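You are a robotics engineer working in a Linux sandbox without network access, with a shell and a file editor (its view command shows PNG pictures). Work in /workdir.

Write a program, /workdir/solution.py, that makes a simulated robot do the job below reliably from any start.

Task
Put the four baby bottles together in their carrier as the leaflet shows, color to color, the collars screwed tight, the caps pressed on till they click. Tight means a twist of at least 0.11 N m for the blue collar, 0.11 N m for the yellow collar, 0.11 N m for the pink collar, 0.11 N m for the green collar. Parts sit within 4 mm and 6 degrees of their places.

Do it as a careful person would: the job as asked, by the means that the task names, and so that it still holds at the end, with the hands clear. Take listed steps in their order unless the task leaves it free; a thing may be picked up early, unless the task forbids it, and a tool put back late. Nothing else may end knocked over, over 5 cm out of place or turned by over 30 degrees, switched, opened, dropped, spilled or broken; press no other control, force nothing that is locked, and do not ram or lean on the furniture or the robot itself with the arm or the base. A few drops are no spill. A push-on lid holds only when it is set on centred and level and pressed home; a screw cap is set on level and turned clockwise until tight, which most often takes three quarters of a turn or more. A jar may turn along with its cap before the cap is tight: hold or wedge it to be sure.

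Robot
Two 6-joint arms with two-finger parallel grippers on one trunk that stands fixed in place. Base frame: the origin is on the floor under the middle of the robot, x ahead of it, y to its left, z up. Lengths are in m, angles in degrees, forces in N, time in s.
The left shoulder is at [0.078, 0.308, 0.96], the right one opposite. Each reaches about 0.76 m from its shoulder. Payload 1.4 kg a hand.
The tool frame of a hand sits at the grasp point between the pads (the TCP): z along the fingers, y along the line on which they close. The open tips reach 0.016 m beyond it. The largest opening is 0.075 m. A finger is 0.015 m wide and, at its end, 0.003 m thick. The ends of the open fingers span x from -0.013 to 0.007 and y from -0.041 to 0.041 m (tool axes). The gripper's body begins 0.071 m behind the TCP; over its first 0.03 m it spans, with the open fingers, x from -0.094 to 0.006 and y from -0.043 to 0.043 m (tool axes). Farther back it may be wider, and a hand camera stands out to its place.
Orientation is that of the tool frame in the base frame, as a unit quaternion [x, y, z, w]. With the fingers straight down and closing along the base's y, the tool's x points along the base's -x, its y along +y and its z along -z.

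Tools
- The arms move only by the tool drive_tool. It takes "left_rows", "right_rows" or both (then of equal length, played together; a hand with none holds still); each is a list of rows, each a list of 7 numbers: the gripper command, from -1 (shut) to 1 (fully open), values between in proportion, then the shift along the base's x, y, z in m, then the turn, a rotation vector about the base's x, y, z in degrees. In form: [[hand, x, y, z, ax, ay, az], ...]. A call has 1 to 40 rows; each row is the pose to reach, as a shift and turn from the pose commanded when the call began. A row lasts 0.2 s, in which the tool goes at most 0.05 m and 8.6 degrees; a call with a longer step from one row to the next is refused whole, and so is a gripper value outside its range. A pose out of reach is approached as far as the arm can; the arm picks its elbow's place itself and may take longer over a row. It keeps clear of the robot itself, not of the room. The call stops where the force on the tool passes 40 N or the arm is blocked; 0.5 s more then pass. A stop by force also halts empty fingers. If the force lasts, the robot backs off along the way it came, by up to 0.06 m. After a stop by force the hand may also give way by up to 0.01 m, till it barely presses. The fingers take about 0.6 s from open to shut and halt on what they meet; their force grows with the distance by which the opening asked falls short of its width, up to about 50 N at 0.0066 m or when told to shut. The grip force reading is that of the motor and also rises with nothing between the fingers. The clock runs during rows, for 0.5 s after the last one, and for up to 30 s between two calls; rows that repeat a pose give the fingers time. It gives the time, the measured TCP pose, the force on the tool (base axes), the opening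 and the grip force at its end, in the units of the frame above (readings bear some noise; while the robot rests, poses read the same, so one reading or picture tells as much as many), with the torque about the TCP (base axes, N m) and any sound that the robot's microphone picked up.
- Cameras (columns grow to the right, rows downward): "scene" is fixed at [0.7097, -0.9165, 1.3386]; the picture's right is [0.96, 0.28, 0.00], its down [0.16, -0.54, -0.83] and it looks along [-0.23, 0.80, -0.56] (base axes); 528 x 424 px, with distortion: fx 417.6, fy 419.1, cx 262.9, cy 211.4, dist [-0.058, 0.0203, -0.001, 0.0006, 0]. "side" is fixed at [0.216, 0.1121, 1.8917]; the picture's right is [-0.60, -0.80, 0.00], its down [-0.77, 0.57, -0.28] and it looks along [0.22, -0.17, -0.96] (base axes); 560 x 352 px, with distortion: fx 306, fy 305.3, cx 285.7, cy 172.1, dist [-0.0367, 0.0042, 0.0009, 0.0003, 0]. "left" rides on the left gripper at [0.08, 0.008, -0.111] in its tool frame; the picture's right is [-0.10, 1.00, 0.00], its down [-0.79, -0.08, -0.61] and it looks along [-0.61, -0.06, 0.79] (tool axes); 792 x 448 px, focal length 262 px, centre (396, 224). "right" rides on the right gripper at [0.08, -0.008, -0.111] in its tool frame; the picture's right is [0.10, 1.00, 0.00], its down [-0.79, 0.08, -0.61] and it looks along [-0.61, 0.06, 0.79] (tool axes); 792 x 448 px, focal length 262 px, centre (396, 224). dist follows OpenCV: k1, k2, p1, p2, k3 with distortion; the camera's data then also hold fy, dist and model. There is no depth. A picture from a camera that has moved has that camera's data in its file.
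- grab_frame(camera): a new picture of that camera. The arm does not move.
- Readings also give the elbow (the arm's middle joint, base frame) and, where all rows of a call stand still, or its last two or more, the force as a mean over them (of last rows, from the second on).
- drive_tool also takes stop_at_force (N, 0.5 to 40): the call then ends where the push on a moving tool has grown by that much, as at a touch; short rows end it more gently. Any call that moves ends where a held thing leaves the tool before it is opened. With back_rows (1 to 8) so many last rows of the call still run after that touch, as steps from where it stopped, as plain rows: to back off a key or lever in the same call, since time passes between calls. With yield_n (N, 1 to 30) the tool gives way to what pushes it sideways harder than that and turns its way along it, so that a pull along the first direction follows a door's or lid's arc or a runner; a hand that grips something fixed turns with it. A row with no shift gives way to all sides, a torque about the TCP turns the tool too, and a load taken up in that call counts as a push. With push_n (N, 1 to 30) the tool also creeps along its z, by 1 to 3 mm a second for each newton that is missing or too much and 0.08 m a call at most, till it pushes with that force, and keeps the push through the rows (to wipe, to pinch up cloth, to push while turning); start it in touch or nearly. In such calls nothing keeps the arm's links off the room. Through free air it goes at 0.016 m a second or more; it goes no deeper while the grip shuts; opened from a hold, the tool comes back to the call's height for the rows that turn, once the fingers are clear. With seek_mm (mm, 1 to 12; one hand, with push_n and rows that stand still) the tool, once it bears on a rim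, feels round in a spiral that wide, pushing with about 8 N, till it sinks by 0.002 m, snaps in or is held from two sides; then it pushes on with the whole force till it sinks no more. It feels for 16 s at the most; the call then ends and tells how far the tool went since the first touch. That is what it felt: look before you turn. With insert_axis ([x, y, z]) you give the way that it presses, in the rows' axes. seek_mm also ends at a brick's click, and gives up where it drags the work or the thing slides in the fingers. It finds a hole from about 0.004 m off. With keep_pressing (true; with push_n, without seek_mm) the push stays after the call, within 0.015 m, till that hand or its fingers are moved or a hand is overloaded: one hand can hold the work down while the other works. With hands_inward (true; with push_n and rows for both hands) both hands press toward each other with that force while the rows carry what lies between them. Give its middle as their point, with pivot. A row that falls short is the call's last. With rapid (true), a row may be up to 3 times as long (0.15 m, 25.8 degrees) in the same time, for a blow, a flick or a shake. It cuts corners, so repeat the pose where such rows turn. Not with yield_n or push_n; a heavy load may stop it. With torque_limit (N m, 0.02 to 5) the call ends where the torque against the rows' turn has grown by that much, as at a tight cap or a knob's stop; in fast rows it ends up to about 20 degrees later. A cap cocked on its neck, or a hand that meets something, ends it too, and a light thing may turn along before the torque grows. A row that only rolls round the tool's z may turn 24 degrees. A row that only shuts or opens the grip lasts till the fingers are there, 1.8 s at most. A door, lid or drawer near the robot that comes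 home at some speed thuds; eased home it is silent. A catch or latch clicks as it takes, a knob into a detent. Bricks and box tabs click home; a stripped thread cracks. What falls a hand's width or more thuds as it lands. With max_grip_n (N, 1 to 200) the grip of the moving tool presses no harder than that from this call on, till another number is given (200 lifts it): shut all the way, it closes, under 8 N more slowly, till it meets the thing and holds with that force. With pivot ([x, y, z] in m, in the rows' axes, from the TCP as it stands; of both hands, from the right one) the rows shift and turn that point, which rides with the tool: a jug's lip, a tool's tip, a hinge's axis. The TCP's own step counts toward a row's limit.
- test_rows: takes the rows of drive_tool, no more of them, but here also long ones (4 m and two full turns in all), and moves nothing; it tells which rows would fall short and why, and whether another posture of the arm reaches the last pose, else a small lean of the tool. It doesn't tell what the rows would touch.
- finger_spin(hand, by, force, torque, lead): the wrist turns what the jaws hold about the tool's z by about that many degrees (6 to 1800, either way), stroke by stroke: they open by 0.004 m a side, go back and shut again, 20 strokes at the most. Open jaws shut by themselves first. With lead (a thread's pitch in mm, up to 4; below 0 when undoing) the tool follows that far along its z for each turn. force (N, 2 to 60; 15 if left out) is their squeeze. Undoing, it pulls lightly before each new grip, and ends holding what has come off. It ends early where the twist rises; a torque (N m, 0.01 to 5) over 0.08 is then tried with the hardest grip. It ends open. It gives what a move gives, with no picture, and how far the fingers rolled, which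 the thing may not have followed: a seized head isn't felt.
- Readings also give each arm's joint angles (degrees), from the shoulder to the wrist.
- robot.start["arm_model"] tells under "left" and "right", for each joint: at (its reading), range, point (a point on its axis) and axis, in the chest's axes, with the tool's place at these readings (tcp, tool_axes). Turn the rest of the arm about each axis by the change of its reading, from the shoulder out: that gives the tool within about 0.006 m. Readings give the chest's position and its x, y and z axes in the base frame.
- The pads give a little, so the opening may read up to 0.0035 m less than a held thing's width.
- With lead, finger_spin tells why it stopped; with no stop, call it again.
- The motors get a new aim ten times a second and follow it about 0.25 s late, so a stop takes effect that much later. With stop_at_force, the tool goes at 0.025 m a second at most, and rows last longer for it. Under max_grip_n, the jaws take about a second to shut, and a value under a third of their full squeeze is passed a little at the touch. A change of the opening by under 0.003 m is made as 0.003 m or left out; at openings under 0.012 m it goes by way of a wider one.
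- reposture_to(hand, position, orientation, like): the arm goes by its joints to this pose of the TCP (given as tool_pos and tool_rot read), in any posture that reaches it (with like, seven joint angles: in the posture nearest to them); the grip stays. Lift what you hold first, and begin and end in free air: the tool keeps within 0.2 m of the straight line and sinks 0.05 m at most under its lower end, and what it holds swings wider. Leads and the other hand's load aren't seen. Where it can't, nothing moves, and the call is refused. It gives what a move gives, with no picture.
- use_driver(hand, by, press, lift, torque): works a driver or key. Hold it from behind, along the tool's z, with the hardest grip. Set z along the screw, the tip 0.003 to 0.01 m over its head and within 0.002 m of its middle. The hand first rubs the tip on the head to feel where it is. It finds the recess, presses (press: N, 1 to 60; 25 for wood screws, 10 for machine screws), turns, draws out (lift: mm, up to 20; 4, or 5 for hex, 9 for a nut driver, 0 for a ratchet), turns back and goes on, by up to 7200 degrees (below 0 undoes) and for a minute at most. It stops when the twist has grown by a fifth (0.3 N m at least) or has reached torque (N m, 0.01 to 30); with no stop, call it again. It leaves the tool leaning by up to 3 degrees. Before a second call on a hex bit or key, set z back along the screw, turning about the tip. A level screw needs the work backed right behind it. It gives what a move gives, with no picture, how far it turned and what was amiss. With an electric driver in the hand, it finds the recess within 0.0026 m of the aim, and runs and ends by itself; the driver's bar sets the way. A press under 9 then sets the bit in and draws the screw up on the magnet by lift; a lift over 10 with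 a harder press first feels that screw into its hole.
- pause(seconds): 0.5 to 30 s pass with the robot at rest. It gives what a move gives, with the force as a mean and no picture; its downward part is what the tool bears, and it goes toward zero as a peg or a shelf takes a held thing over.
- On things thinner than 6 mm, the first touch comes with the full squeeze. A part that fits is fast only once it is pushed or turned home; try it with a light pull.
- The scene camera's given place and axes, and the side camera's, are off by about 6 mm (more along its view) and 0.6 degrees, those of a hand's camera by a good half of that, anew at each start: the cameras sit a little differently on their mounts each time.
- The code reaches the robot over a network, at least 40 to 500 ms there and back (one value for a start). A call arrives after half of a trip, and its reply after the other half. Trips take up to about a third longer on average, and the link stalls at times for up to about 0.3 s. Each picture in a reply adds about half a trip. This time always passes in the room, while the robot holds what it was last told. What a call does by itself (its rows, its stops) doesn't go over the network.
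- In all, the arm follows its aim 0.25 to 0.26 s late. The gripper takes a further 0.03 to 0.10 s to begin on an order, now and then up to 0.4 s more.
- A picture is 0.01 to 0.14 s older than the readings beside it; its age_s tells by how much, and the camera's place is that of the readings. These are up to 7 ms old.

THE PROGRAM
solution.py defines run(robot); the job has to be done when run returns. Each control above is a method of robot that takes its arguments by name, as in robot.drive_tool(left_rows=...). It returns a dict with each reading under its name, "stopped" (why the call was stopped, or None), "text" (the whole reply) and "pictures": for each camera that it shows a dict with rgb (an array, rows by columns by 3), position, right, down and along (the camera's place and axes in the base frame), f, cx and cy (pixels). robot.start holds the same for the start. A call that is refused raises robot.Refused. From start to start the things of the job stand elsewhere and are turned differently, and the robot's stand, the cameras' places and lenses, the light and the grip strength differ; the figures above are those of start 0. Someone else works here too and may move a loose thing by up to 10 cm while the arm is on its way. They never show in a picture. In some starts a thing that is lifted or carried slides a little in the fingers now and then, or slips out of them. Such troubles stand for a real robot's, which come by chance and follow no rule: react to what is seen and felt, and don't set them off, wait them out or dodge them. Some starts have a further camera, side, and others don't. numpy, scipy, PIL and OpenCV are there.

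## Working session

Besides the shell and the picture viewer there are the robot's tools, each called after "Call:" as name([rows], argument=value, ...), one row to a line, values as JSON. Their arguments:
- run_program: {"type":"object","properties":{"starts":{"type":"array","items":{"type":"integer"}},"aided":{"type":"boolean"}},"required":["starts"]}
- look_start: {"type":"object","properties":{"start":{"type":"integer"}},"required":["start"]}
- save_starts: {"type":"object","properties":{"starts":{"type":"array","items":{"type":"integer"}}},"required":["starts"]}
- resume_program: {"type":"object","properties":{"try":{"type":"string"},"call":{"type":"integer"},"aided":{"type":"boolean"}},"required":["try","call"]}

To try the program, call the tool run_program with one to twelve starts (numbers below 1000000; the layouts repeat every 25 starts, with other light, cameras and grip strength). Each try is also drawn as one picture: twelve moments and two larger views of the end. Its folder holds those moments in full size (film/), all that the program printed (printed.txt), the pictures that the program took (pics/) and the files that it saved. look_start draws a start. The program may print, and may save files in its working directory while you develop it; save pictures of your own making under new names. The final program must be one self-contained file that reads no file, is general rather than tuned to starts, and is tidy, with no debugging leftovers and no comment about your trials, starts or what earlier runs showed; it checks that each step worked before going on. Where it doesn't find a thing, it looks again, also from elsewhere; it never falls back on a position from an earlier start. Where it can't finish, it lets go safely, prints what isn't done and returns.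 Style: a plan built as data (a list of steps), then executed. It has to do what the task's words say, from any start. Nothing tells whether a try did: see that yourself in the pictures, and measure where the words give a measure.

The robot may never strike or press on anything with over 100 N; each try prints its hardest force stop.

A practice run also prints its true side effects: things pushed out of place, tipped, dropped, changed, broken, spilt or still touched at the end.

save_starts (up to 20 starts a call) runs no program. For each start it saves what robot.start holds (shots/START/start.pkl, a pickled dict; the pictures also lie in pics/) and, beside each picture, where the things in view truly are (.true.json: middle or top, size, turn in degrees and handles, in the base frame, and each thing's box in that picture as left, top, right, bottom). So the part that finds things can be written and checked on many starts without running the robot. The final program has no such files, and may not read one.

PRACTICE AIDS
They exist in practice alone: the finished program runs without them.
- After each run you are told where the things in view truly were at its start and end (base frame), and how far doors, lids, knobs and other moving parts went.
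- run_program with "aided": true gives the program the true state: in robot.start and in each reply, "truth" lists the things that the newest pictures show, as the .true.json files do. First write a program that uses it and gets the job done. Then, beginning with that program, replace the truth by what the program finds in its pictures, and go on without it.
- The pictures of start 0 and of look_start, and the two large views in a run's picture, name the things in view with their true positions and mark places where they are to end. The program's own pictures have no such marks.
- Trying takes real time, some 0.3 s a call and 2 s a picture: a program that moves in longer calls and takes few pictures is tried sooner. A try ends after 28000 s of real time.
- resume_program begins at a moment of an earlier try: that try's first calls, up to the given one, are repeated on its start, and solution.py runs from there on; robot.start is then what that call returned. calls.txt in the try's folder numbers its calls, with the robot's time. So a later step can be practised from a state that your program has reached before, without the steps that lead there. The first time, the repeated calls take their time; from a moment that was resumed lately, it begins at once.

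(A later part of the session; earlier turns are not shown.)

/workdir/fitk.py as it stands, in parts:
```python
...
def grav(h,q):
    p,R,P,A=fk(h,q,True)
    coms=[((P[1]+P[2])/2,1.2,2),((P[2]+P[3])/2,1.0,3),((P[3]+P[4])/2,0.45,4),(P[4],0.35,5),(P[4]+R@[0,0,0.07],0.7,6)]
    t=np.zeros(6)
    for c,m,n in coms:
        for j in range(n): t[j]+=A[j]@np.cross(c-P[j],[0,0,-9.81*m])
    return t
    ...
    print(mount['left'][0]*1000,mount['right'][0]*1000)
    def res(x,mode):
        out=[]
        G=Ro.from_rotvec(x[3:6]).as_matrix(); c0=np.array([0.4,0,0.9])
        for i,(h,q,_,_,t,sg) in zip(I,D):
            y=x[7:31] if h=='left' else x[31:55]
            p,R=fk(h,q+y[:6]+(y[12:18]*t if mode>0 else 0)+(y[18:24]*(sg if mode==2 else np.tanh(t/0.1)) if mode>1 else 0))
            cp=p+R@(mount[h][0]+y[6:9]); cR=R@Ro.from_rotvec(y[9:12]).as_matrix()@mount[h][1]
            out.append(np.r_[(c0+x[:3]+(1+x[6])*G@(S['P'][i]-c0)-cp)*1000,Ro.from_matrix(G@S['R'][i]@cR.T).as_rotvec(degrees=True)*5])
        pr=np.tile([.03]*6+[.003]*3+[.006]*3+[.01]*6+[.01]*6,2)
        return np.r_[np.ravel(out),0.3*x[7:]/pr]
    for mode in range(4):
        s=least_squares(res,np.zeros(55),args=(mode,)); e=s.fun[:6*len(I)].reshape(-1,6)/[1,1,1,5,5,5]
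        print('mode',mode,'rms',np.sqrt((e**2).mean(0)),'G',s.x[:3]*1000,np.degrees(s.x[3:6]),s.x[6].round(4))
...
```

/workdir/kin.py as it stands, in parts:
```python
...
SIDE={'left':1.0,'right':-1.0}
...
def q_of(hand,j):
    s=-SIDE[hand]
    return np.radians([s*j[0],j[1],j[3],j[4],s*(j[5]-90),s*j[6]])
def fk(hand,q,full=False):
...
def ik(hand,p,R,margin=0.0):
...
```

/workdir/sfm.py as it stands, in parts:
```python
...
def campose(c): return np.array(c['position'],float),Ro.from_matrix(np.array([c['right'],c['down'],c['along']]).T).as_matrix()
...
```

```bash
cd /workdir; cat > lag.py <<'E'
import pickle,sys
from kin import *
from fitk import grav
np.set_printoptions(precision=2,suppress=True,linewidth=170)
def load(s):
    L=pickle.load(open(f'runs/006_start{s}/log.pkl','rb')); h='right'
    for e in L:
        r=e['r']; e['qc']=np.degrees(ik(h,e['p'],e['R'])); e['q']=np.degrees(q_of(h,r[h+'_joint angles'])); e['dp']=(np.array(r[h+'_tool_pos'])-e['p'])*1000
    return L
L=load(1)
for e in L[:24]+L[42:64]: print(e['tag'],e['r']['time_s'],(e['p']-L[0]['p'])*1000,e['dp'],'qc',e['qc']-L[0]['qc'],'err',e['q']-e['qc'],e['r']['right_ft_force'])
for s in(1,2,3,4):
    L=load(s)[63:]
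    for k in(0,1):
        E=np.array([L[i+k]['q']-L[i+k]['qc'] for i in range(1,len(L),2)]); S=np.array([L[i]['qc']-L[i-1]['qc'] for i in range(1,len(L),2)])
        T=np.array([grav('right',np.radians(L[i]['qc'])) for i in range(1,len(L),2)])
        out=[]
        for j in range(6):
            m=abs(S[:,j])>4; A=np.c_[np.ones(m.sum()),np.sign(S[m,j]),T[m,j]*(j in(1,2,3))]; x=np.linalg.lstsq(A,E[m,j],rcond=None)[0]; out.append(f'{x} {np.std(A@x-E[m,j]):.2f}')
        print(s,k,' | '.join(out))
E
python3 lag.py
```

```text
rep 1.0 [0. 0. 0.] [ 1.3 -1.6  4.2] qc [0. 0. 0. 0. 0. 0.] err [-0.18 -0.71  0.02 -0.11  0.2  -0.18] [1.7, 0.7, 1.7]
pause 2.6 [0. 0. 0.] [ 0.8 -0.5  4.1] qc [0. 0. 0. 0. 0. 0.] err [ 0.02 -0.71  0.02 -0.01  0.1  -0.18] [-0.3, -0.7, 0.5]
pause 4.3 [0. 0. 0.] [ 0.8 -0.5  4. ] qc [0. 0. 0. 0. 0. 0.] err [ 0.02 -0.71  0.02 -0.01  0.1  -0.18] [-1.3, -0.4, 0.4]
pause 5.9 [0. 0. 0.] [ 0.7 -0.5  3.9] qc [0. 0. 0. 0. 0. 0.] err [ 0.02 -0.71  0.02 -0.01  0.1  -0.18] [-0.6, 0.2, 0.4]
mv 7.0 [3. 0. 0.] [-2.1 -1.2  1.3] qc [-0.12  0.69 -1.04  0.35 -0.   -0.12] err [-0.07 -0.79  0.85 -0.36  0.1  -0.07] [-4.3, -0.2, -1.2]
mv 8.1 [6. 0. 0.] [-0.8 -0.1  1.8] qc [-0.23  1.38 -2.09  0.71 -0.   -0.23] err [ 0.05 -0.69  0.51 -0.32  0.1   0.05] [-3.7, -1.1, -0.6]
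mv 9.1 [9. 0. 0.] [-1.5  0.4  1.1] qc [-0.34  2.08 -3.16  1.08 -0.   -0.34] err [ 0.16 -0.79  0.98 -0.59  0.1   0.16] [-3.7, -0.7, -0.7]
mv 10.2 [12.  0.  0.] [-1.   0.8  1.5] qc [-0.45  2.79 -4.25  1.47 -0.   -0.45] err [ 0.17 -0.69  0.57 -0.37  0.1   0.17] [-4.1, 0.3, -0.8]
mv 11.2 [15.  0.  0.] [-1.4  1.6  1.6] qc [-0.56  3.5  -5.36  1.86 -0.   -0.56] err [ 0.28 -0.81  0.78 -0.47  0.1   0.38] [-6.0, -1.1, -1.4]
mv 12.2 [18.  0.  0.] [-2.2  1.1  2. ] qc [-0.67  4.22 -6.49  2.27 -0.   -0.67] err [ 0.29 -0.93  0.91 -0.38  0.1   0.39] [-5.1, -1.3, -1.1]
mv 13.3 [21.  0.  0.] [-2.3  0.7  1.9] qc [-0.78  4.96 -7.65  2.69 -0.   -0.78] err [ 0.19 -0.97  0.97 -0.5   0.1   0.49] [-4.2, -1.1, -0.7]
mv 14.3 [24.  0.  0.] [-0.7  1.1  1.9] qc [-0.88  5.7  -8.83  3.13 -0.   -0.88] err [ 0.2  -0.71  0.64 -0.43  0.1   0.5 ] [-3.6, -0.7, -0.7]
mv 15.4 [21.  0.  0.] [2.1 1.3 1.7] qc [-0.78  4.96 -7.65  2.69 -0.   -0.78] err [ 0.19 -0.07 -0.43 -0.1   0.1   0.39] [2.2, 0.6, 1.9]
mv 16.4 [18.  0.  0.] [ 0.8  0.7 -1.9] qc [-0.67  4.22 -6.49  2.27 -0.   -0.67] err [ 0.09  0.67 -0.49  0.22  0.1   0.29] [3.7, 2.0, 1.3]
mv 17.5 [15.  0.  0.] [ 0.4  0.  -3.6] qc [-0.56  3.5  -5.36  1.86 -0.   -0.56] err [-0.02  0.79 -0.32  0.13  0.1   0.18] [5.1, 0.7, 0.9]
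mv 18.5 [12.  0.  0.] [ 1.1 -0.1 -3. ] qc [-0.45  2.79 -4.25  1.47 -0.   -0.45] err [-0.03  0.81 -0.43  0.23  0.1   0.17] [4.2, 1.2, 0.8]
mv 19.6 [9. 0. 0.] [ 0.9 -1.  -3.2] qc [-0.34  2.08 -3.16  1.08 -0.   -0.34] err [-0.04  0.81 -0.42  0.21  0.1   0.06] [4.7, 1.8, -0.4]
mv 20.6 [6. 0. 0.] [ 1.2 -1.4 -3.2] qc [-0.23  1.38 -2.09  0.71 -0.   -0.23] err [-0.15  0.81 -0.39  0.08  0.1  -0.05] [4.4, 1.9, 0.6]
mv 21.7 [3. 0. 0.] [ 0.5 -1.9 -3.2] qc [-0.12  0.69 -1.04  0.35 -0.   -0.12] err [-0.27  0.61 -0.05  0.04  0.1  -0.17] [5.3, 0.9, 0.3]
mv 22.7 [0. 0. 0.] [ 0.9 -2.7 -3. ] qc [0. 0. 0. 0. 0. 0.] err [-0.38  0.59 -0.08 -0.01  0.1  -0.28] [4.9, 0.8, 0.2]
mv 23.8 [-3.  0.  0.] [ 1.1 -2.7 -3.6] qc [ 0.12 -0.68  1.02 -0.34  0.    0.12] err [-0.3   0.67 -0.1  -0.07  0.1  -0.3 ] [3.8, 0.3, 0.6]
mv 24.8 [-6.  0.  0.] [ 1.1 -2.  -3.2] qc [ 0.24 -1.35  2.02 -0.67  0.    0.24] err [-0.22  0.65 -0.21  0.06  0.1  -0.22] [6.0, 1.3, 1.3]
mv 25.9 [0. 0. 0.] [-1.8 -1.2 -0.5] qc [0. 0. 0. 0. 0. 0.] err [-0.08 -0.51  0.92 -0.41  0.1   0.02] [-3.1, -1.6, -1.3]
mv 26.9 [0. 3. 0.] [-0.6 -3.   0.7] qc [ 0.41  0.19 -0.29  0.1   0.    0.41] err [-0.4  -0.7   0.81 -0.51  0.1  -0.3 ] [-3.1, -1.8, -1.7]
mv 46.9 [0. 0. 3.] [-1.  -1.6 -4.8] qc [ 0.   -0.06 -0.6   0.66  0.    0.  ] err [-0.18  0.35  0.72 -0.46  0.1  -0.08] [0.3, -1.8, -1.5]
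mv 48.0 [0. 0. 6.] [-0.8 -1.6 -5.9] qc [ 0.   -0.1  -1.21  1.31  0.    0.  ] err [-0.18  0.4   0.83 -0.72  0.1  -0.08] [-0.7, -0.9, -1.6]
mv 49.0 [0. 0. 9.] [-1.3 -2.  -6.3] qc [ 0.   -0.14 -1.83  1.98  0.    0.  ] err [-0.18  0.44  0.95 -0.58  0.1  -0.08] [-0.9, -0.7, -1.9]
mv 50.1 [ 0.  0. 12.] [-1.  -1.9 -6. ] qc [ 0.   -0.18 -2.47  2.64  0.    0.  ] err [-0.18  0.47  0.88 -0.55  0.1  -0.08] [-1.4, -0.2, -2.0]
mv 51.1 [ 0.  0. 15.] [-0.9 -1.7 -6.5] qc [ 0.   -0.2  -3.11  3.31  0.    0.  ] err [-0.18  0.49  0.93 -0.62  0.1  -0.08] [-1.7, -2.1, -1.9]
mv 52.2 [ 0.  0. 18.] [-1.  -1.6 -6.2] qc [ 0.   -0.21 -3.77  3.99  0.    0.  ] err [-0.18  0.51  0.79 -0.59  0.1  -0.08] [0.1, -0.4, -1.9]
mv 53.2 [ 0.  0. 21.] [-1.2 -1.8 -7.6] qc [ 0.   -0.22 -4.44  4.66  0.    0.  ] err [-0.18  0.51  1.16 -0.77  0.1  -0.08] [-0.4, -0.1, -1.6]
mv 54.3 [ 0.  0. 24.] [-1.3 -2.  -7.5] qc [ 0.   -0.22 -5.13  5.35  0.    0.  ] err [-0.18  0.41  1.24 -0.75  0.1  -0.08] [0.9, 0.4, -1.5]
mv 55.3 [ 0.  0. 21.] [-0.9 -1.7 -4.7] qc [ 0.   -0.22 -4.44  4.66  0.    0.  ] err [-0.18  0.41  0.56 -0.27  0.1  -0.08] [2.4, 0.2, -0.1]
mv 56.4 [ 0.  0. 18.] [ 0.5 -1.2 -2.4] qc [ 0.   -0.21 -3.77  3.99  0.    0.  ] err [-0.18  0.41 -0.01 -0.09  0.1  -0.08] [4.7, 0.0, 1.4]
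mv 57.4 [ 0.  0. 15.] [ 1.  -1.1 -1.8] qc [ 0.   -0.2  -3.11  3.31  0.    0.  ] err [-0.18  0.39 -0.17 -0.02  0.1  -0.08] [3.2, 0.1, 0.3]
mv 58.5 [ 0.  0. 12.] [ 0.9 -0.9 -2.1] qc [ 0.   -0.18 -2.47  2.64  0.    0.  ] err [-0.18  0.37 -0.02 -0.15  0.1  -0.08] [2.6, 0.5, 1.4]
mv 59.5 [0. 0. 9.] [ 1.5 -0.7 -0.7] qc [ 0.   -0.14 -1.83  1.98  0.    0.  ] err [-0.08  0.34 -0.35  0.02  0.1   0.02] [3.3, 0.6, 0.7]
mv 60.6 [0. 0. 6.] [ 0.8 -1.  -1. ] qc [ 0.   -0.1  -1.21  1.31  0.    0.  ] err [-0.08  0.3  -0.17  0.08  0.1   0.02] [3.1, 1.4, 1.3]
mv 61.6 [0. 0. 3.] [ 0.  -1.3 -1.7] qc [ 0.   -0.06 -0.6   0.66  0.    0.  ] err [-0.18  0.15  0.12  0.04  0.1  -0.08] [4.1, 0.9, 1.8]
mv 62.7 [0. 0. 0.] [ 0.8 -0.9  0.1] qc [0. 0. 0. 0. 0. 0.] err [-0.08  0.19 -0.18  0.19  0.1   0.02] [3.5, -0.2, 1.1]
mv 63.7 [ 0.  0. -3.] [ 0.8 -1.1  0.4] qc [ 0.    0.06  0.59 -0.65  0.    0.  ] err [-0.18  0.13 -0.17  0.14  0.1   0.02] [3.2, 1.0, 0.6]
mv 64.8 [ 0.  0. -6.] [ 1.  -0.9  1. ] qc [ 0.    0.14  1.17 -1.3   0.    0.  ] err [-0.08  0.06 -0.25  0.19  0.1   0.02] [2.1, 0.3, 1.2]
mv 65.9 [0. 0. 0.] [-1.2 -1.5 -4.1] qc [0. 0. 0. 0. 0. 0.] err [-0.08  0.19  0.82 -0.51  0.1   0.02] [-1.1, -0.2, -1.6]
pause 68.5 [0. 0. 0.] [-1.  -1.4 -4. ] qc [0. 0. 0. 0. 0. 0.] err [-0.08  0.19  0.82 -0.51  0.1   0.02] [-1.1, -1.0, -1.3]
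pause 71.2 [0. 0. 0.] [-0.9 -1.4 -3.8] qc [0. 0. 0. 0. 0. 0.] err [-0.08  0.19  0.72 -0.51  0.1   0.02] [-0.4, 0.1, -1.6]
pause 73.8 [0. 0. 0.] [-0.8 -1.3 -3.7] qc [0. 0. 0. 0. 0. 0.] err [-0.08  0.09  0.72 -0.51  0.1   0.02] [-1.6, -0.8, -1.1]
1 0 [ 0.03 -0.28  0.  ] 0.20 | [-0.28 -0.63  0.05] 0.45 | [-5.24 -0.51  0.95] 0.72 | [ 0.39 -0.24 -0.58] 0.64 | [ 0.11 -0.35  0.  ] 0.30 | [-0.01 -0.47  0.  ] 0.22
1 1 [ 0.02 -0.23  0.  ] 0.18 | [-0.27 -0.6   0.05] 0.45 | [-5.31 -0.46  0.96] 0.73 | [ 0.37 -0.22 -0.55] 0.60 | [ 0.1  -0.32  0.  ] 0.28 | [ 0.01 -0.44  0.  ] 0.23
2 0 [-0.05 -0.33  0.  ] 0.21 | [ 0.05 -0.61 -0.04] 0.44 | [ 5.21 -0.81 -0.88] 0.62 | [-0.3  -0.42  0.01] 0.61 | [ 0.04 -0.33  0.  ] 0.26 | [-0.05 -0.38  0.  ] 0.21
2 1 [-0.05 -0.28  0.  ] 0.21 | [-0.02 -0.61 -0.03] 0.40 | [ 3.85 -0.71 -0.64] 0.48 | [-0.15 -0.39 -0.14] 0.53 | [ 0.04 -0.33  0.  ] 0.25 | [-0.05 -0.35  0.  ] 0.20
3 0 [ 0.02 -0.25  0.  ] 0.13 | [ 0.08 -0.56 -0.02] 0.35 | [-0.76 -0.64  0.17] 0.46 | [ 0.14 -0.34 -0.34] 0.58 | [ 0.08 -0.34  0.  ] 0.24 | [ 0.03 -0.31  0.  ] 0.14
3 1 [ 0.01 -0.2   0.  ] 0.13 | [ 0.06 -0.53 -0.02] 0.33 | [-0.4  -0.59  0.11] 0.42 | [ 0.15 -0.33 -0.34] 0.53 | [ 0.09 -0.33  0.  ] 0.24 | [ 0.02 -0.26  0.  ] 0.14
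4 0 [ 0.01 -0.24  0.  ] 0.18 | [ 0.22 -0.6  -0.05] 0.37 | [ 5.61 -0.64 -0.98] 0.53 | [-0.79 -0.5   0.64] 1.24 | [ 0.04 -0.39  0.  ] 0.26 | [ 0.01 -0.41  0.  ] 0.23
4 1 [-0.01 -0.18  0.  ] 0.19 | [ 0.12 -0.57 -0.04] 0.36 | [ 4.29 -0.57 -0.75] 0.44 | [-1.52 -0.51  1.41] 2.30 | [ 0.04 -0.38  0.  ] 0.24 | [ 0.01 -0.37  0.  ] 0.21
```

```bash
cd /workdir; cat > lag2.py <<'E'
import pickle,sys
from kin import *
from fitk import grav
np.set_printoptions(precision=2,suppress=True,linewidth=170)
for s in (1,2,3,4):
    L=pickle.load(open(f'runs/006_start{s}/log.pkl','rb')); h='right'
    E=[];T=[];G=[]
    for e in L:
        r=e['r']; qc=ik(h,e['p'],e['R']); q=q_of(h,r[h+'_joint angles']); p,R,P,A=fk(h,q,True)
        if abs(q[3])>1.5: continue
        F=np.array(r[h+'_ft_force']);M=np.array(r[h+'_moment'])
        T.append([A[j]@(np.cross(p-P[j],F)+M) for j in range(6)]); E.append(q-qc); G.append(grav(h,q))
    E=np.array(E);T=np.array(T);G=np.array(G); out=[]
    for j in range(6):
        A=np.c_[E[:,j],np.ones(len(E)),G[:,j]*(j in(1,2,3))]; x=np.linalg.lstsq(A,T[:,j],rcond=None)[0]; out.append(f'{x} {np.std(A@x-T[:,j]):.2f}')
    print(' | '.join(out))
print(L[5]['r']['text'])
E
python3 lag2.py
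```

```text
[29.01  0.03  0.  ] 0.25 | [-23.78  -0.18   0.04] 0.42 | [74.01 -4.16  0.79] 0.81 | [-34.22  -0.11   0.4 ] 0.81 | [1.57 0.   0.  ] 0.13 | [ 9.5  -0.02  0.  ] 0.08
[29.98  0.05  0.  ] 0.22 | [-19.52  -0.4    0.07] 0.42 | [68.23  0.5  -0.09] 0.78 | [-50.57   0.09  -0.  ] 0.72 | [ 0.99 -0.    0.  ] 0.13 | [8.99 0.   0.  ] 0.08
[28.36  0.    0.  ] 0.24 | [-26.39  -0.17   0.04] 0.41 | [91.96 -3.03  0.55] 0.61 | [-40.32  -0.03   0.31] 0.80 | [ 1.22 -0.    0.  ] 0.12 | [10.64 -0.03  0.  ] 0.08
[37.43  0.04  0.  ] 0.26 | [-26.56  -0.49   0.09] 0.43 | [84.34  0.33 -0.05] 0.74 | [-17.04   0.09   0.04] 0.79 | [ 2.73 -0.    0.  ] 0.13 | [5.21 0.   0.  ] 0.08
time_s: 9.2
left_tool_pos: [0.3229, 0.0894, 0.9621]
left_tool_rot: [0.001, 1.0, 0.002, 0.003]
left_ft_force: [0.2, 0.6, -0.2]
left_moment: [-0.03, 0.0, 0.0]
left_gripper_width: 0.075
left_grasp_force: 0.0
left_joint angles: [34.6, 22.1, 0.0, 82.0, 75.7, 90.4, 34.5]
left_elbow: [0.1581, 0.2319, 1.2048]
right_tool_pos: [0.4056, -0.1994, 0.9313]
right_tool_rot: [-0.086, 0.996, 0.002, 0.003]
right_ft_force: [-4.9, -2.4, -1.0]
right_moment: [0.0, -0.04, -0.03]
right_gripper_width: 0.075
right_grasp_force: 0.0
right_joint angles: [15.5, 29.7, 0.0, 78.1, 71.9, 89.8, 5.6]
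right_elbow: [0.2048, -0.2601, 1.1889]
right joints allow a turn about the tool's z of: [110.0, -130.0]
chest position: [-0.0, -0.0002, 0.96]
chest axes: [[1.0, 0.0, 0.0], [0.0, 1.0, 0.0], [0.0, 0.0, 1.0]]
```

```bash
cd /workdir; python3 - <<'E'
import pickle,numpy as np
from kin import *
from sfm import campose
np.set_printoptions(precision=5,suppress=True)
for h in SIDE:
    P=[];Q=[]
    for i in range(25):
        s=pickle.load(open(f'shots/{i}/start.pkl','rb')); m=s['arm_model'][h]
        R=Ro.from_matrix(np.array(m['tool_axes']).T).as_matrix(); cp,cR=campose(s['pictures'][h])
        P.append(R.T@(cp-s[h+'_tool_pos'])); Q.append(Ro.from_matrix(R.T@cR).as_rotvec())
    print(np.mean(P,0),np.std(P,0),np.mean(Q,0),np.std(Q,0))
    print(np.array(P)[:5])
E
mkdir -p src; cat > src/a_base.py <<'E'
"""Assemble four baby bottles in their carrier with two arms and their hand cameras."""

from dataclasses import dataclass, field

import cv2
import numpy as np
from scipy.spatial.transform import Rotation

cv2.setNumThreads(1)

MM = 0.001
DEG = np.pi / 180
UP = np.array([0.0, 0.0, 1.0])


class Failed(Exception):
    """A step did not work."""


# ---------------------------------------------------------------- poses (4 x 4, batched)

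def unit(v):
    v = np.asarray(v, float)
    return v / np.maximum(np.linalg.norm(v, axis=-1, keepdims=True), 1e-12)


def shift(x=0.0, y=0.0, z=0.0):
    x, y, z = np.broadcast_arrays(x, y, z)
    pose = np.tile(np.eye(4), x.shape + (1, 1))
    pose[..., 0, 3], pose[..., 1, 3], pose[..., 2, 3] = x, y, z
    return pose


def turn(axis, angle):
    """Rotation about the coordinate axis 0, 1 or 2."""
    angle = np.asarray(angle, float)
    pose = np.tile(np.eye(4), angle.shape + (1, 1))
    i, j = (axis + 1) % 3, (axis + 2) % 3
    pose[..., i, i] = pose[..., j, j] = np.cos(angle)
    pose[..., j, i] = np.sin(angle)
    pose[..., i, j] = -np.sin(angle)
    return pose


def pose_of(position, rotvec=(0.0, 0.0, 0.0)):
    pose = np.eye(4)
    pose[:3, :3] = Rotation.from_rotvec(rotvec).as_matrix()
    pose[:3, 3] = position
    return pose


def invert(pose):
    out = np.array(pose)
    out[..., :3, :3] = np.swapaxes(pose[..., :3, :3], -1, -2)
    out[..., :3, 3] = -np.einsum("...ij,...j->...i", out[..., :3, :3], pose[..., :3, 3])
    return out


def apply(pose, points):
    return points @ np.swapaxes(pose[..., :3, :3], -1, -2) + (
        pose[:3, 3] if pose.ndim == 2 else pose[..., None, :3, 3])


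def rotvec_of(matrix):
    return Rotation.from_matrix(matrix[..., :3, :3]).as_rotvec()


def nudged(pose, move=(0.0, 0.0, 0.0), rotvec=(0.0, 0.0, 0.0)):
    """The pose shifted, and turned about its own origin, in base axes."""
    out = pose.copy()
    out[:3, :3] = Rotation.from_rotvec(rotvec).as_matrix() @ pose[:3, :3]
    out[:3, 3] += move
    return out


def angle_between(a, b):
    return float(np.arccos(np.clip(unit(a) @ unit(b), -1, 1)))


def skew(v):
    return np.cross(np.eye(3), v[..., None, :])


def tool_pose(position, yaw, pitch=0.0, roll=0.0):
    """Fingers down, then leaning by pitch toward the heading yaw, then rolled (degrees)."""
    return shift(*position) @ turn(2, yaw * DEG) @ turn(1, np.pi - pitch * DEG) @ turn(2, roll * DEG)


# ---------------------------------------------------------------- arm kinematics

JOINT_AXES = (2, 1, 1, 1, 0, 2)
LINKS = np.array([[0.02, 0, 0], [0, 0, 0.264], [-0.06, 0, 0.245], [0, 0, 0.074], [0, 0, 0],
                  [0.044, 0, 0.1663]])
JOINT_LOW = np.array([-148, -88, 2, -88, -88, -118]) * DEG
JOINT_HIGH = np.array([148, 118, 175, 88, 88, 118]) * DEG
LINK_MASS = (0.0, 1.2, 1.0, 0.45, 0.35, 0.7)
JOINT_FLEX = np.array([0, 0.03, 0.0, 0.4, 0.9, 0]) * DEG


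def chain(root, q):
    """Frames of the six joints and of the tool, shape (..., 7, 4, 4)."""
    pose, frames = shift(*root), []
    for j, axis in enumerate(JOINT_AXES):
        pose = pose @ turn(axis, q[..., j])
        frames.append(pose)
        pose = pose @ shift(*LINKS[j])
    return np.stack(frames + [pose], axis=-3)


def forward(root, q):
    return chain(root, q)[..., 6, :, :]


def joint_lines(root, q):
    """Points and directions of the joint axes."""
    frames = chain(root, q)
    axes = np.stack([frames[..., j, :3, axis] for j, axis in enumerate(JOINT_AXES)], axis=-2)
    return frames[..., :6, :3, 3], axes


def inverse(root, pose):
    """Joint angles for tool poses, and how far they stay inside their ranges (< 0: no solution)."""
    wrist = pose[..., :3, 3] - pose[..., :3, :3] @ LINKS[5] - root
    q0 = np.arctan2(wrist[..., 1], wrist[..., 0])
    rest = turn(2, -q0) @ pose
    pitch = (np.arctan2(rest[..., 0, 2], rest[..., 2, 2]) + np.pi / 4) % (2 * np.pi) - np.pi / 4
    out = np.hypot(wrist[..., 0], wrist[..., 1]) - LINKS[0, 0] - LINKS[3, 2] * np.sin(pitch)
    up = wrist[..., 2] - LINKS[3, 2] * np.cos(pitch)
    upper, lower = np.linalg.norm(LINKS[1]), np.linalg.norm(LINKS[2])
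    cosine = (out ** 2 + up ** 2 - upper ** 2 - lower ** 2) / (2 * upper * lower)
    bend = np.arccos(np.clip(cosine, -1, 1))
    q1 = np.arctan2(out, up) - np.arctan2(lower * np.sin(bend), upper + lower * np.cos(bend))
    q2 = bend + np.arctan2(-LINKS[2, 0], LINKS[2, 2])
    q = np.stack([q0, q1, q2, pitch - q1 - q2, np.arcsin(np.clip(-rest[..., 1, 2], -1, 1)),
                  np.arctan2(rest[..., 1, 0], rest[..., 1, 1])], axis=-1)
    room = np.minimum(q - JOINT_LOW, JOINT_HIGH - q).min(-1)
    return q, np.minimum(room, np.where(cosine > 1, 1 - cosine, bend / 4))


def gravity_sag(root, q):
    """How far the joints give under the arm's own weight, unseen by the motors."""
    frames = chain(root, q)
    points, axes = joint_lines(root, q)
    middles = (frames[..., :6, :3, 3] + frames[..., 1:, :3, 3]) / 2
    torque = np.zeros(q.shape)
    for link, mass in enumerate(LINK_MASS):
        moment = np.cross(middles[..., link:link + 1, :] - points, -9.81 * mass * UP)
        torque += (moment * axes).sum(-1) * (np.arange(6) <= link)
    return JOINT_FLEX * torque
E
```

```text
[ 0.08062  0.00804 -0.11009] [0.00067 0.00077 0.00018] [-0.49633 -0.54756  1.60194] [0.001   0.001   0.00083]
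[[ 0.07956  0.00711 -0.11028]
 [ 0.08081  0.00676 -0.11023]
 [ 0.08036  0.00688 -0.11007]
 [ 0.08104  0.0086  -0.1103 ]
 [ 0.07913  0.00808 -0.11007]]
[ 0.08053 -0.00819 -0.11055] [0.00078 0.00065 0.00013] [-0.53342 -0.4839   1.41578] [0.00104 0.00094 0.00074]
[[ 0.07997 -0.00692 -0.11073]
 [ 0.07968 -0.00771 -0.11062]
 [ 0.07931 -0.00791 -0.11055]
 [ 0.08111 -0.0091  -0.11052]
 [ 0.0813  -0.00701 -0.1106 ]]
```

```bash
cd /workdir; python3 - <<'E'
import pickle,numpy as np
from kin import *
from sfm import campose
np.set_printoptions(precision=2,suppress=True,linewidth=200)
for i in (0,1):
  L=pickle.load(open(f'runs/005_start{i}/log.pkl','rb')); s=pickle.load(open(f'shots/{i}/start.pkl','rb'))
  for h in SIDE:
    m=s['arm_model'][h]
    R=Ro.from_matrix(np.array(m['tool_axes']).T).as_matrix(); cp,cR=campose(s['pictures'][h]); mp=R.T@(cp-s[h+'_tool_pos']); mR=R.T@cR
    D=[]
    for r in L:
        if r['hand']!=h: continue
        cp,cR=campose(r['pic']); R=cR@mR.T; p=cp-R@mp
        D.append(np.r_[(p-r[h+'_tool_pos'])*1000,np.degrees(ik(h,p,R)-q_of(h,r[h+'_joint angles']))])
    print(np.mean(D,0),np.std(D,0))
E
```

```text
[-0.01 -0.37 -0.42 -0.01 -0.01  0.1  -0.08 -0.   -0.01] [0.8  0.63 0.22 0.13 0.16 0.23 0.1  0.03 0.13]
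[ 0.57  0.26 -0.19 -0.02  0.1  -0.08 -0.04 -0.02  0.01] [0.72 0.47 0.22 0.09 0.16 0.23 0.08 0.04 0.08]
[-0.38 -0.22 -0.02  0.01 -0.06  0.09 -0.05  0.03 -0.01] [0.71 0.69 0.38 0.1  0.19 0.31 0.12 0.05 0.08]
[ 0.51 -0.46 -0.14 -0.1   0.08 -0.04 -0.    0.01 -0.09] [0.39 0.46 0.22 0.13 0.06 0.1  0.06 0.04 0.12]
```

```bash
cd /workdir; sed -e 's/^        out=\[\]$/        out=[]/' fitk.py > fitk2.py; python3 - <<'E'
s=open('/workdir/fitk2.py').read()
s=s.replace("    def res(x,mode):","""    import os
    if os.environ.get('M')=='cam':
        for k,i in enumerate(I):
            h=D[k][0]; cp,cR=campose(L[i]['pic']); R=cR@mount[h][1].T; D[k]=(h,ik(h,cp-R@mount[h][0],R))+D[k][2:]
    if os.environ.get('M')=='tool':
        for k,i in enumerate(I):
            h=D[k][0]; cp,cR=campose(L[i]['pic']); R=cR@mount[h][1].T; D[k]=(h,ik(h,np.array(L[i][h+'_tool_pos']),R))+D[k][2:]
    def res(x,mode):""").replace("range(4):\n        s=","(1,2):\n        s=")
open('/workdir/fitk2.py','w').write(s)
E
for m in joint cam tool; do echo $m; M=$m python3 fitk2.py runs/005_start{0,1,2} | grep rms; done
```

```text
joint
mode 1 rms [0.37 0.56 0.7  0.12 0.09 0.11] G [-1.1  -0.81 -3.31] [0.29 0.93 0.04] 0.0068
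mode 2 rms [0.36 0.48 0.7  0.11 0.09 0.06] G [-0.88 -0.48 -3.96] [0.29 0.97 0.06] 0.0059
mode 1 rms [0.49 0.57 0.57 0.09 0.1  0.14] G [ 8.22 -1.53 -5.34] [-0.33 -0.89 -0.12] 0.0003
mode 2 rms [0.49 0.47 0.56 0.08 0.09 0.09] G [ 8.34 -1.26 -5.56] [-0.34 -0.85 -0.12] -0.0009
mode 1 rms [0.6  0.7  0.63 0.09 0.11 0.14] G [-22.37   5.84   1.83] [0.57 3.7  0.11] -0.0043
mode 2 rms [0.58 0.68 0.65 0.07 0.1  0.11] G [-22.3    6.25   0.88] [0.59 3.74 0.15] -0.005
cam
mode 1 rms [0.36 0.59 0.66 0.11 0.08 0.11] G [-0.8  -0.57 -2.34] [0.3  0.92 0.06] 0.0047
mode 2 rms [0.38 0.5  0.66 0.1  0.08 0.07] G [-0.63 -0.31 -2.85] [0.3  0.96 0.07] 0.0038
mode 1 rms [0.48 0.57 0.53 0.08 0.09 0.13] G [ 8.63 -1.1  -4.75] [-0.38 -0.98  0.02] -0.0007
mode 2 rms [0.47 0.5  0.52 0.08 0.08 0.08] G [ 8.79 -0.9  -4.8 ] [-0.38 -0.94  0.01] -0.0017
mode 1 rms [0.63 0.69 0.64 0.1  0.1  0.15] G [-22.1    6.18   2.92] [0.59 3.63 0.23] -0.0053
mode 2 rms [0.6  0.67 0.65 0.08 0.09 0.11] G [-21.97   6.51   1.91] [0.6  3.68 0.27] -0.006
tool
mode 1 rms [0.37 0.58 0.67 0.11 0.08 0.11] G [-0.97 -0.51 -3.41] [0.29 0.94 0.08] 0.0067
mode 2 rms [0.39 0.52 0.67 0.1  0.08 0.07] G [-0.8  -0.19 -3.91] [0.29 0.99 0.1 ] 0.006
mode 1 rms [0.51 0.57 0.57 0.08 0.09 0.13] G [ 8.55 -1.3  -4.91] [-0.38 -0.97 -0.1 ] 0.0002
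mode 2 rms [0.5  0.47 0.56 0.08 0.08 0.08] G [ 8.73 -1.1  -4.94] [-0.38 -0.93 -0.11] -0.0008
mode 1 rms [0.62 0.67 0.61 0.09 0.1  0.15] G [-22.38   5.84   2.71] [0.58 3.64 0.08] -0.0044
mode 2 rms [0.61 0.66 0.62 0.07 0.09 0.11] G [-22.25   6.17   1.76] [0.59 3.68 0.11] -0.0052
```

```bash
cd /workdir; python3 - <<'E'
import pickle,numpy as np
from kin import *
from sfm import campose
np.set_printoptions(precision=2,suppress=True,linewidth=200)
for i in (0,1,2):
  L=pickle.load(open(f'runs/005_start{i}/log.pkl','rb')); s=pickle.load(open(f'shots/{i}/start.pkl','rb'))
  for h in SIDE:
    m=s['arm_model'][h]
    R=Ro.from_matrix(np.array(m['tool_axes']).T).as_matrix(); cp,cR=campose(s['pictures'][h]); mp=R.T@(cp-s[h+'_tool_pos']); mR=R.T@cR
    A=[];b=[]
    for r in L:
        if r['hand']!=h: continue
        cp,cR=campose(r['pic']); R=cR@mR.T
        A.append(np.c_[R,np.eye(3)]); b.append((cp-r[h+'_tool_pos'])*1000)
    A=np.vstack(A);b=np.hstack(b);x=np.linalg.lstsq(A,b,rcond=None)[0]; print(x,(A@x-b).reshape(-1,3).std(0),mp*1000)
E
```

```text
[  80.46    7.89 -110.95    0.64   -0.83   -0.87] [0.14 0.16 0.13] [  79.56    7.11 -110.28]
[  80.38   -7.93 -110.59    0.52    0.95   -0.06] [0.13 0.15 0.17] [  79.97   -6.92 -110.73]
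[  80.49    7.97 -110.76   -0.41   -0.94   -0.53] [0.15 0.13 0.16] [  80.81    6.76 -110.23]
[  80.39   -7.81 -110.86    0.94   -0.2    -0.26] [0.19 0.18 0.19] [  79.68   -7.71 -110.62]
[  80.49    7.82 -110.65   -0.17   -0.9    -0.52] [0.14 0.16 0.15] [  80.36    6.88 -110.07]
[  80.63   -7.89 -110.73    1.17    0.1    -0.19] [0.11 0.16 0.17] [  79.31   -7.91 -110.55]
```

```bash
cd /workdir; cat > src/b_arm.py <<'E'


# ---------------------------------------------------------------- one arm with its camera

FULL_OPEN = 0.075
CAMERA_PLACE = np.array([0.08045, 0.0079, -0.11075])
FRICTION_LAG = np.array([0.28, 0.65, 0.6, 0.38, 0.36, 0.38]) * DEG


@dataclass
class View:
    """A hand camera's picture, with the joint readings and the camera's pose."""
    arm: "Arm"
    rgb: np.ndarray
    focal: float
    centre: np.ndarray
    reading: np.ndarray
    opening: float
    pose: np.ndarray = None
    cache: dict = field(default_factory=dict)

    def project(self, points):
        local = apply(invert(self.pose), points)
        return local[..., :2] / np.maximum(local[..., 2:], 1e-3) * self.focal + self.centre

    def rays(self, pixels):
        flat = (pixels - self.centre) / self.focal
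        return unit(np.concatenate([flat, np.ones_like(flat[..., :1])], -1) @ self.pose[:3, :3].T)

    @property
    def eye(self):
        return self.pose[:3, 3]

    @property
    def tool(self):
        return self.pose @ invert(self.arm.mount)


def camera_pose(picture):
    axes = np.array([picture["right"], picture["down"], picture["along"]]).T
    return pose_of(picture["position"], rotvec_of(axes))


class Arm:
    """Moves an arm through true joint angles, making up for offsets, sag and friction."""

    def __init__(self, robot, name):
        self.robot, self.name = robot, name
        self.side = 1 if name == "left" else -1
        model = robot.start["arm_model"][name]
        chest = np.round(robot.start["chest position"], 3)
        self.root = chest + [model["point"][0][0], model["point"][0][1], model["point"][1][2]]
        self.offset = np.zeros(6)
        self.grip = 1.0
        self.note(robot.start)
        self.command = self.reading.copy()
        tool = pose_of(robot.start[name + "_tool_pos"], rotvec_of(np.array(model["tool_axes"]).T))
        camera = camera_pose(robot.start["pictures"][name])
        self.nominal_mount = invert(tool) @ camera
        self.nominal_mount[:3, 3] = CAMERA_PLACE * [1, self.side, 1]
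        self.camera_slip = (tool @ self.nominal_mount)[:3, 3] - camera[:3, 3]
        self.mount = self.nominal_mount.copy()
        self.lag = np.stack([np.zeros(6), FRICTION_LAG], 1)
        self.lag_spread = np.tile(np.diag([0.3 * DEG, 0.12 * DEG]) ** 2, (6, 1, 1))

    def note(self, reply):
        """Take over the readings of a reply."""
        angles = np.delete(reply[self.name + "_joint angles"], 2) - np.array([0, 0, 0, 0, 90, 0])
        coarse = angles * DEG * [-self.side, 1, 1, 1, -self.side, -self.side]
        pose = forward(self.root, coarse)
        pose[:3, 3] = reply[self.name + "_tool_pos"]
        fine = inverse(self.root, pose)[0]
        self.reading = fine if np.abs(fine - coarse).max() < 0.3 * DEG else coarse
        self.opening = reply[self.name + "_gripper_width"]
        self.force = np.array(reply[self.name + "_ft_force"])
        self.reply = reply

    def true_angles(self, reading):
        return reading + self.offset + gravity_sag(self.root, reading)

    @property
    def q(self):
        return self.true_angles(self.reading)

    @property
    def pose(self):
        return forward(self.root, self.q)

    def solve(self, pose):
        """True joint angles for tool poses, and the room that their readings leave."""
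        q, room = inverse(self.root, pose)
        reading = q - self.offset
        limits = np.minimum(reading - JOINT_LOW, JOINT_HIGH - reading).min(-1)
        return q, np.minimum(room, limits)

    def camera_at(self, reading):
        return forward(self.root, self.true_angles(reading)) @ self.mount

    def look(self):
        picture = self.robot.grab_frame(camera=self.name)["pictures"][self.name]
        tool = nudged(camera_pose(picture), self.camera_slip) @ invert(self.nominal_mount)
        reading = inverse(self.root, tool)[0]
        if np.abs(reading - self.reading).max() < 3 * DEG:
            self.reading = reading
        centre = np.array([picture["cx"], picture["cy"]]) - 0.5
        return View(self, np.asarray(picture["rgb"]), picture["f"], centre, self.reading,
                    self.opening, self.camera_at(self.reading))

    def send(self, commands, grips=None, **options):
        """Play commanded joint angles as rows."""
        grips = np.broadcast_to(self.grip if grips is None else grips, len(commands))
        poses = forward(self.root, np.asarray(commands))
        first = 0
        while first < len(poses):
            base = forward(self.root, self.command)
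            part = poses[first:first + 40]
            turns = rotvec_of(part @ invert(base))
            wide = np.flatnonzero(np.linalg.norm(turns, axis=1) > 165 * DEG)
            count = wide[0] if len(wide) else len(part)
            rows = np.c_[grips[first:first + count], part[:count, :3, 3] - base[:3, 3],
                         turns[:count] / DEG]
            self.note(self.robot.drive_tool(**{self.name + "_rows": rows.tolist()}, **options))
            first += count
            self.command, self.grip = np.array(commands[first - 1]), float(rows[-1, 0])
            if self.reply["stopped"]:
                return False
        return True

    def friction_state(self):
        """Where each command lies in its joint's dead band, from -1 to 1."""
        return np.clip((self.command - self.reading - self.lag[:, 0]) / self.lag[:, 1], -1, 1)

    def paced(self, path, speed):
        """Sample a joint path row by row, easing in and out."""
        path = np.asarray(path)
        fine = np.concatenate([np.linspace(a, b, 12, endpoint=False)
                               for a, b in zip(path[:-1], path[1:])] + [path[-1:]])
        poses = forward(self.root, fine)
        metres = np.linalg.norm(np.diff(poses[:, :3, 3], axis=0), axis=1)
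        radians = np.linalg.norm(rotvec_of(poses[1:] @ invert(poses[:-1])), axis=1)
        joints = np.abs(np.diff(fine, axis=0)).max(1)
        rows = np.max([metres / 0.04, radians / (6.8 * DEG), joints / (11 * DEG)], 0) / speed
        along = np.r_[0, np.cumsum(rows + 1e-9)]
        count = int(np.ceil(along[-1] + 1.0))
        weights = np.minimum(1, 0.4 * np.minimum(np.arange(count) + 1.5, count - np.arange(count)))
        while along[-1] > weights.sum():
            weights = np.insert(weights, len(weights) // 2, 1.0)
        marks = np.cumsum(weights) / weights.sum() * along[-1]
        return np.stack([np.interp(marks, along, fine[:, j]) for j in range(6)], 1)

    def follow(self, path, speed=1.0, grip=None, learn=True, hold=1):
        """Go through true joint angles; each command leads its joint by the friction's lag."""
        wanted = self.paced([self.q, *path], speed)
        wanted = wanted - self.offset - gravity_sag(self.root, wanted)
        state, before, commands = self.friction_state(), self.reading, []
        run = np.zeros(6)
        for angles in wanted:
            step = angles - before
            state = np.clip(state + step / (0.08 * DEG), -1, 1)
            run = np.where(run * step >= 0, run + step, step)
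            commands.append(angles + self.lag[:, 0] + self.lag[:, 1] * state)
            before = angles
        done = self.send(self.spaced(commands + commands[-1:] * hold), grip)
        if done and learn:
            self.learn_lag(np.where(np.abs(run) > 0.4 * DEG, state, 0),
                           np.abs(wanted[-1] - wanted[0]).max())
        return done

    def spaced(self, commands):
        """Split steps that are too long for one row."""
        out, before = [], self.command
        for command in commands:
            a, b = forward(self.root, np.array([before, command]))
            parts = max(np.linalg.norm(b[:3, 3] - a[:3, 3]) / 0.049,
                        np.linalg.norm(rotvec_of(b @ invert(a))) / (8.4 * DEG))
            parts = 1 if parts <= 1 else int(np.ceil(parts * 1.2))
            out += list(np.linspace(before, command, parts + 1)[1:])
            before = command
        return out

    def learn_lag(self, direction, travel):
        """Kalman update of each joint's bias and friction from where it came to rest."""
        seen = self.command - self.reading
        for j in range(6):
            self.lag_spread[j] += np.diag([0.12 * DEG, 0.04 * DEG]) ** 2 * min(2, 0.15 + 3 * travel)
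            h = np.array([1.0, direction[j]])
            miss = seen[j] - self.lag[j] @ h
            if abs(direction[j]) == 1 and abs(miss) < 2.5 * DEG:
                gain = self.lag_spread[j] @ h / (h @ self.lag_spread[j] @ h + (0.06 * DEG) ** 2)
                self.lag[j] += gain * miss
                self.lag_spread[j] -= np.outer(gain, h @ self.lag_spread[j])
        self.lag[:, 1] = np.clip(self.lag[:, 1], 0.4 * FRICTION_LAG, 2.2 * FRICTION_LAG)

    def line(self, goal, start=None):
        """Joint path of a straight move of the tool."""
        start = self.pose if start is None else start
        move, spin = goal[:3, 3] - start[:3, 3], rotvec_of(goal @ invert(start))
        count = int(max(np.linalg.norm(move) / 0.015, np.linalg.norm(spin) / (5 * DEG))) + 1
        poses = np.array([nudged(start, move * t, spin * t) for t in np.arange(1, count + 1) / count])
        path, room = self.solve(poses)
        if room[-1] < 0 or room.min() < -1.5 * DEG:
            raise Failed("a straight move leaves the arm's reach")
        return list(path)

    def slide(self, goal, speed=0.5, **options):
        return self.follow(self.line(goal), speed, **options)

    def settle(self, goal, tolerance=0.7 * MM, tries=4, onward=None):
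        """Come to rest on a pose: joints that are off take a short run-up to break their friction."""
        target = self.solve(goal)[0]
        points, axes = joint_lines(self.root, target)
        levers = np.linalg.norm(np.cross(axes, goal[:3, 3] - points), axis=1) + 0.03
        heading = np.zeros(6) if onward is None else self.solve(onward)[0] - target
        for _ in range(tries):
            miss = target - self.q
            error = (goal[:3, 3] - self.pose[:3, 3]) * [1, 1, 0.5]
            if np.linalg.norm(error) < tolerance and np.abs(miss).max() < 0.6 * DEG:
                break
            off = np.abs(miss) * levers > 0.35 * tolerance
            way = np.sign(np.where(np.abs(heading) > 0.3 * DEG, heading, miss))
            run_up = np.where(off & (miss * way < 0.6 * DEG), target - way * 0.6 * DEG, self.q)
            final = np.where(off, target, self.q)
            self.rows_through([run_up, (run_up + 3 * final) / 4, final], np.where(off, way, 0))
        return goal[:3, 3] - self.pose[:3, 3]

    def rows_through(self, path, way):
        """One row for each set of angles; the joints with a way end moving that way."""
        wanted = np.array(path) - self.offset - gravity_sag(self.root, np.array(path))
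        first = np.where(np.abs(wanted[0] - self.reading) > 0.02 * DEG,
                         np.sign(wanted[0] - self.reading), way)
        commands = [np.where(way == 0, self.command, angles + self.lag[:, 0] + self.lag[:, 1] * lead)
                    for angles, lead in zip(wanted, [first] + [way] * len(path))]
        if self.send(self.spaced(commands[:1] + commands + commands[-1:])):
            self.learn_lag(way, 0.0)
E
cat > body.py <<'E'


import pickle,time
np.set_printoptions(precision=2,suppress=True,linewidth=170)
SURVEY=[((0.27,0.45,0.97),15,0,0),((0.42,0.50,0.97),20,0,85),((0.44,0.33,0.96),0,15,0),((0.36,0.36,1.0),100,20,60),
        ((0.42,0.14,0.97),-25,0,-80),((0.40,0.08,0.98),-35,10,0),((0.27,0.19,0.95),-20,-8,20),((0.33,0.25,1.0),-90,22,-60)]
def run(robot):
    A=[Arm(robot,n) for n in('left','right')]
    log=[]
    for a in A: a.follow([a.solve(tool_pose((0.25,0.42*a.side,0.98),15*a.side))[0]])
    for a in A:
        s=a.side
        for p,yaw,pitch,roll in SURVEY:
            q,room=a.solve(tool_pose((p[0],p[1]*s,p[2]),yaw*s,pitch,roll*s))
            if room<0: print('no',p); continue
            a.follow([q]); v=a.look()
            print(a.name,(a.q-q)/DEG,a.reply['stopped'],a.reply['time_s'])
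            log.append(dict(hand=a.name,rgb=v.rgb,reading=v.reading,pose=v.pose,opening=v.opening,mount=a.mount))
        a.follow([a.solve(tool_pose((0.25,0.42*a.side,0.98),15*a.side))[0]])
    pickle.dump(log,open('log.pkl','wb'))
    a=A[1]; rng=np.random.default_rng(0); n=0
    while n<10:
        p=np.array([rng.uniform(0.3,0.55),-rng.uniform(0.0,0.3),rng.uniform(0.9,0.93)])
        T=tool_pose(p,np.degrees(np.arctan2(p[1]+0.3,p[0]-0.06)),rng.uniform(0,30),rng.uniform(-60,60))
        q,room=a.solve(T)
        if room<0.05: continue
        n+=1
        a.follow([a.solve(nudged(T,[0,0,0.03]))[0]]); e0=(a.pose[:3,3]-p-[0,0,.03])*1000
        a.slide(T); out=[e0,(a.pose[:3,3]-p)*1000]
        T2=nudged(T,[0,0,-0.015])
        for k in range(4): out.append(-a.settle(T,0.4*MM,1,T2)*1000)
        a.note(robot.pause(seconds=2.0)); out.append((a.pose[:3,3]-p)*1000)
        a.slide(T2,0.15); out.append((a.pose-T2)[:3,3]*1000)
        print(*[o.round(1) for o in out])
    print(a.lag.T/DEG)
E
cat src/a_base.py src/b_arm.py body.py > solution.py; python3 - <<'E'
import solution as S, numpy as np
for p,yaw,pitch,roll in S.SURVEY:
    T=S.tool_pose(p,yaw,pitch,roll); q,room=S.inverse(np.array([.06,.3,.96]),T); print(q/S.DEG,room/S.DEG, T[:3,:3]@[-0.61,0,0.79])
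E
```

```text
[ 32.59   6.03 100.51  73.46   0.    17.59] 14.542122521028295 [ 0.59  0.16 -0.79]
[22.93 32.09 65.62 82.3   0.   87.93] 5.70178502417439 [ 0.26 -0.55 -0.79]
[ 4.52 19.78 85.09 60.17  1.17  4.37] 17.832699165429062 [ 0.79  0.   -0.61]
[  5.15  16.84  81.21  83.71 -19.93 -35.16] 4.289293555214066 [ 0.42  0.64 -0.64]
[-17.84  30.37  68.27  81.36   0.   -72.84] 6.639470735406846 [ 0.35  0.5  -0.79]
[-32.98  31.35  63.56  75.1    0.35   1.99] 12.449644216135052 [ 0.6  -0.42 -0.67]
[-28.86   9.48 102.98  75.44   1.23  11.23] 12.558178194190754 [ 0.36 -0.35 -0.86]
[-1.51  7.75 92.63 79.   21.99 28.38] 8.99586412816982 [ 0.53 -0.58 -0.62]
```

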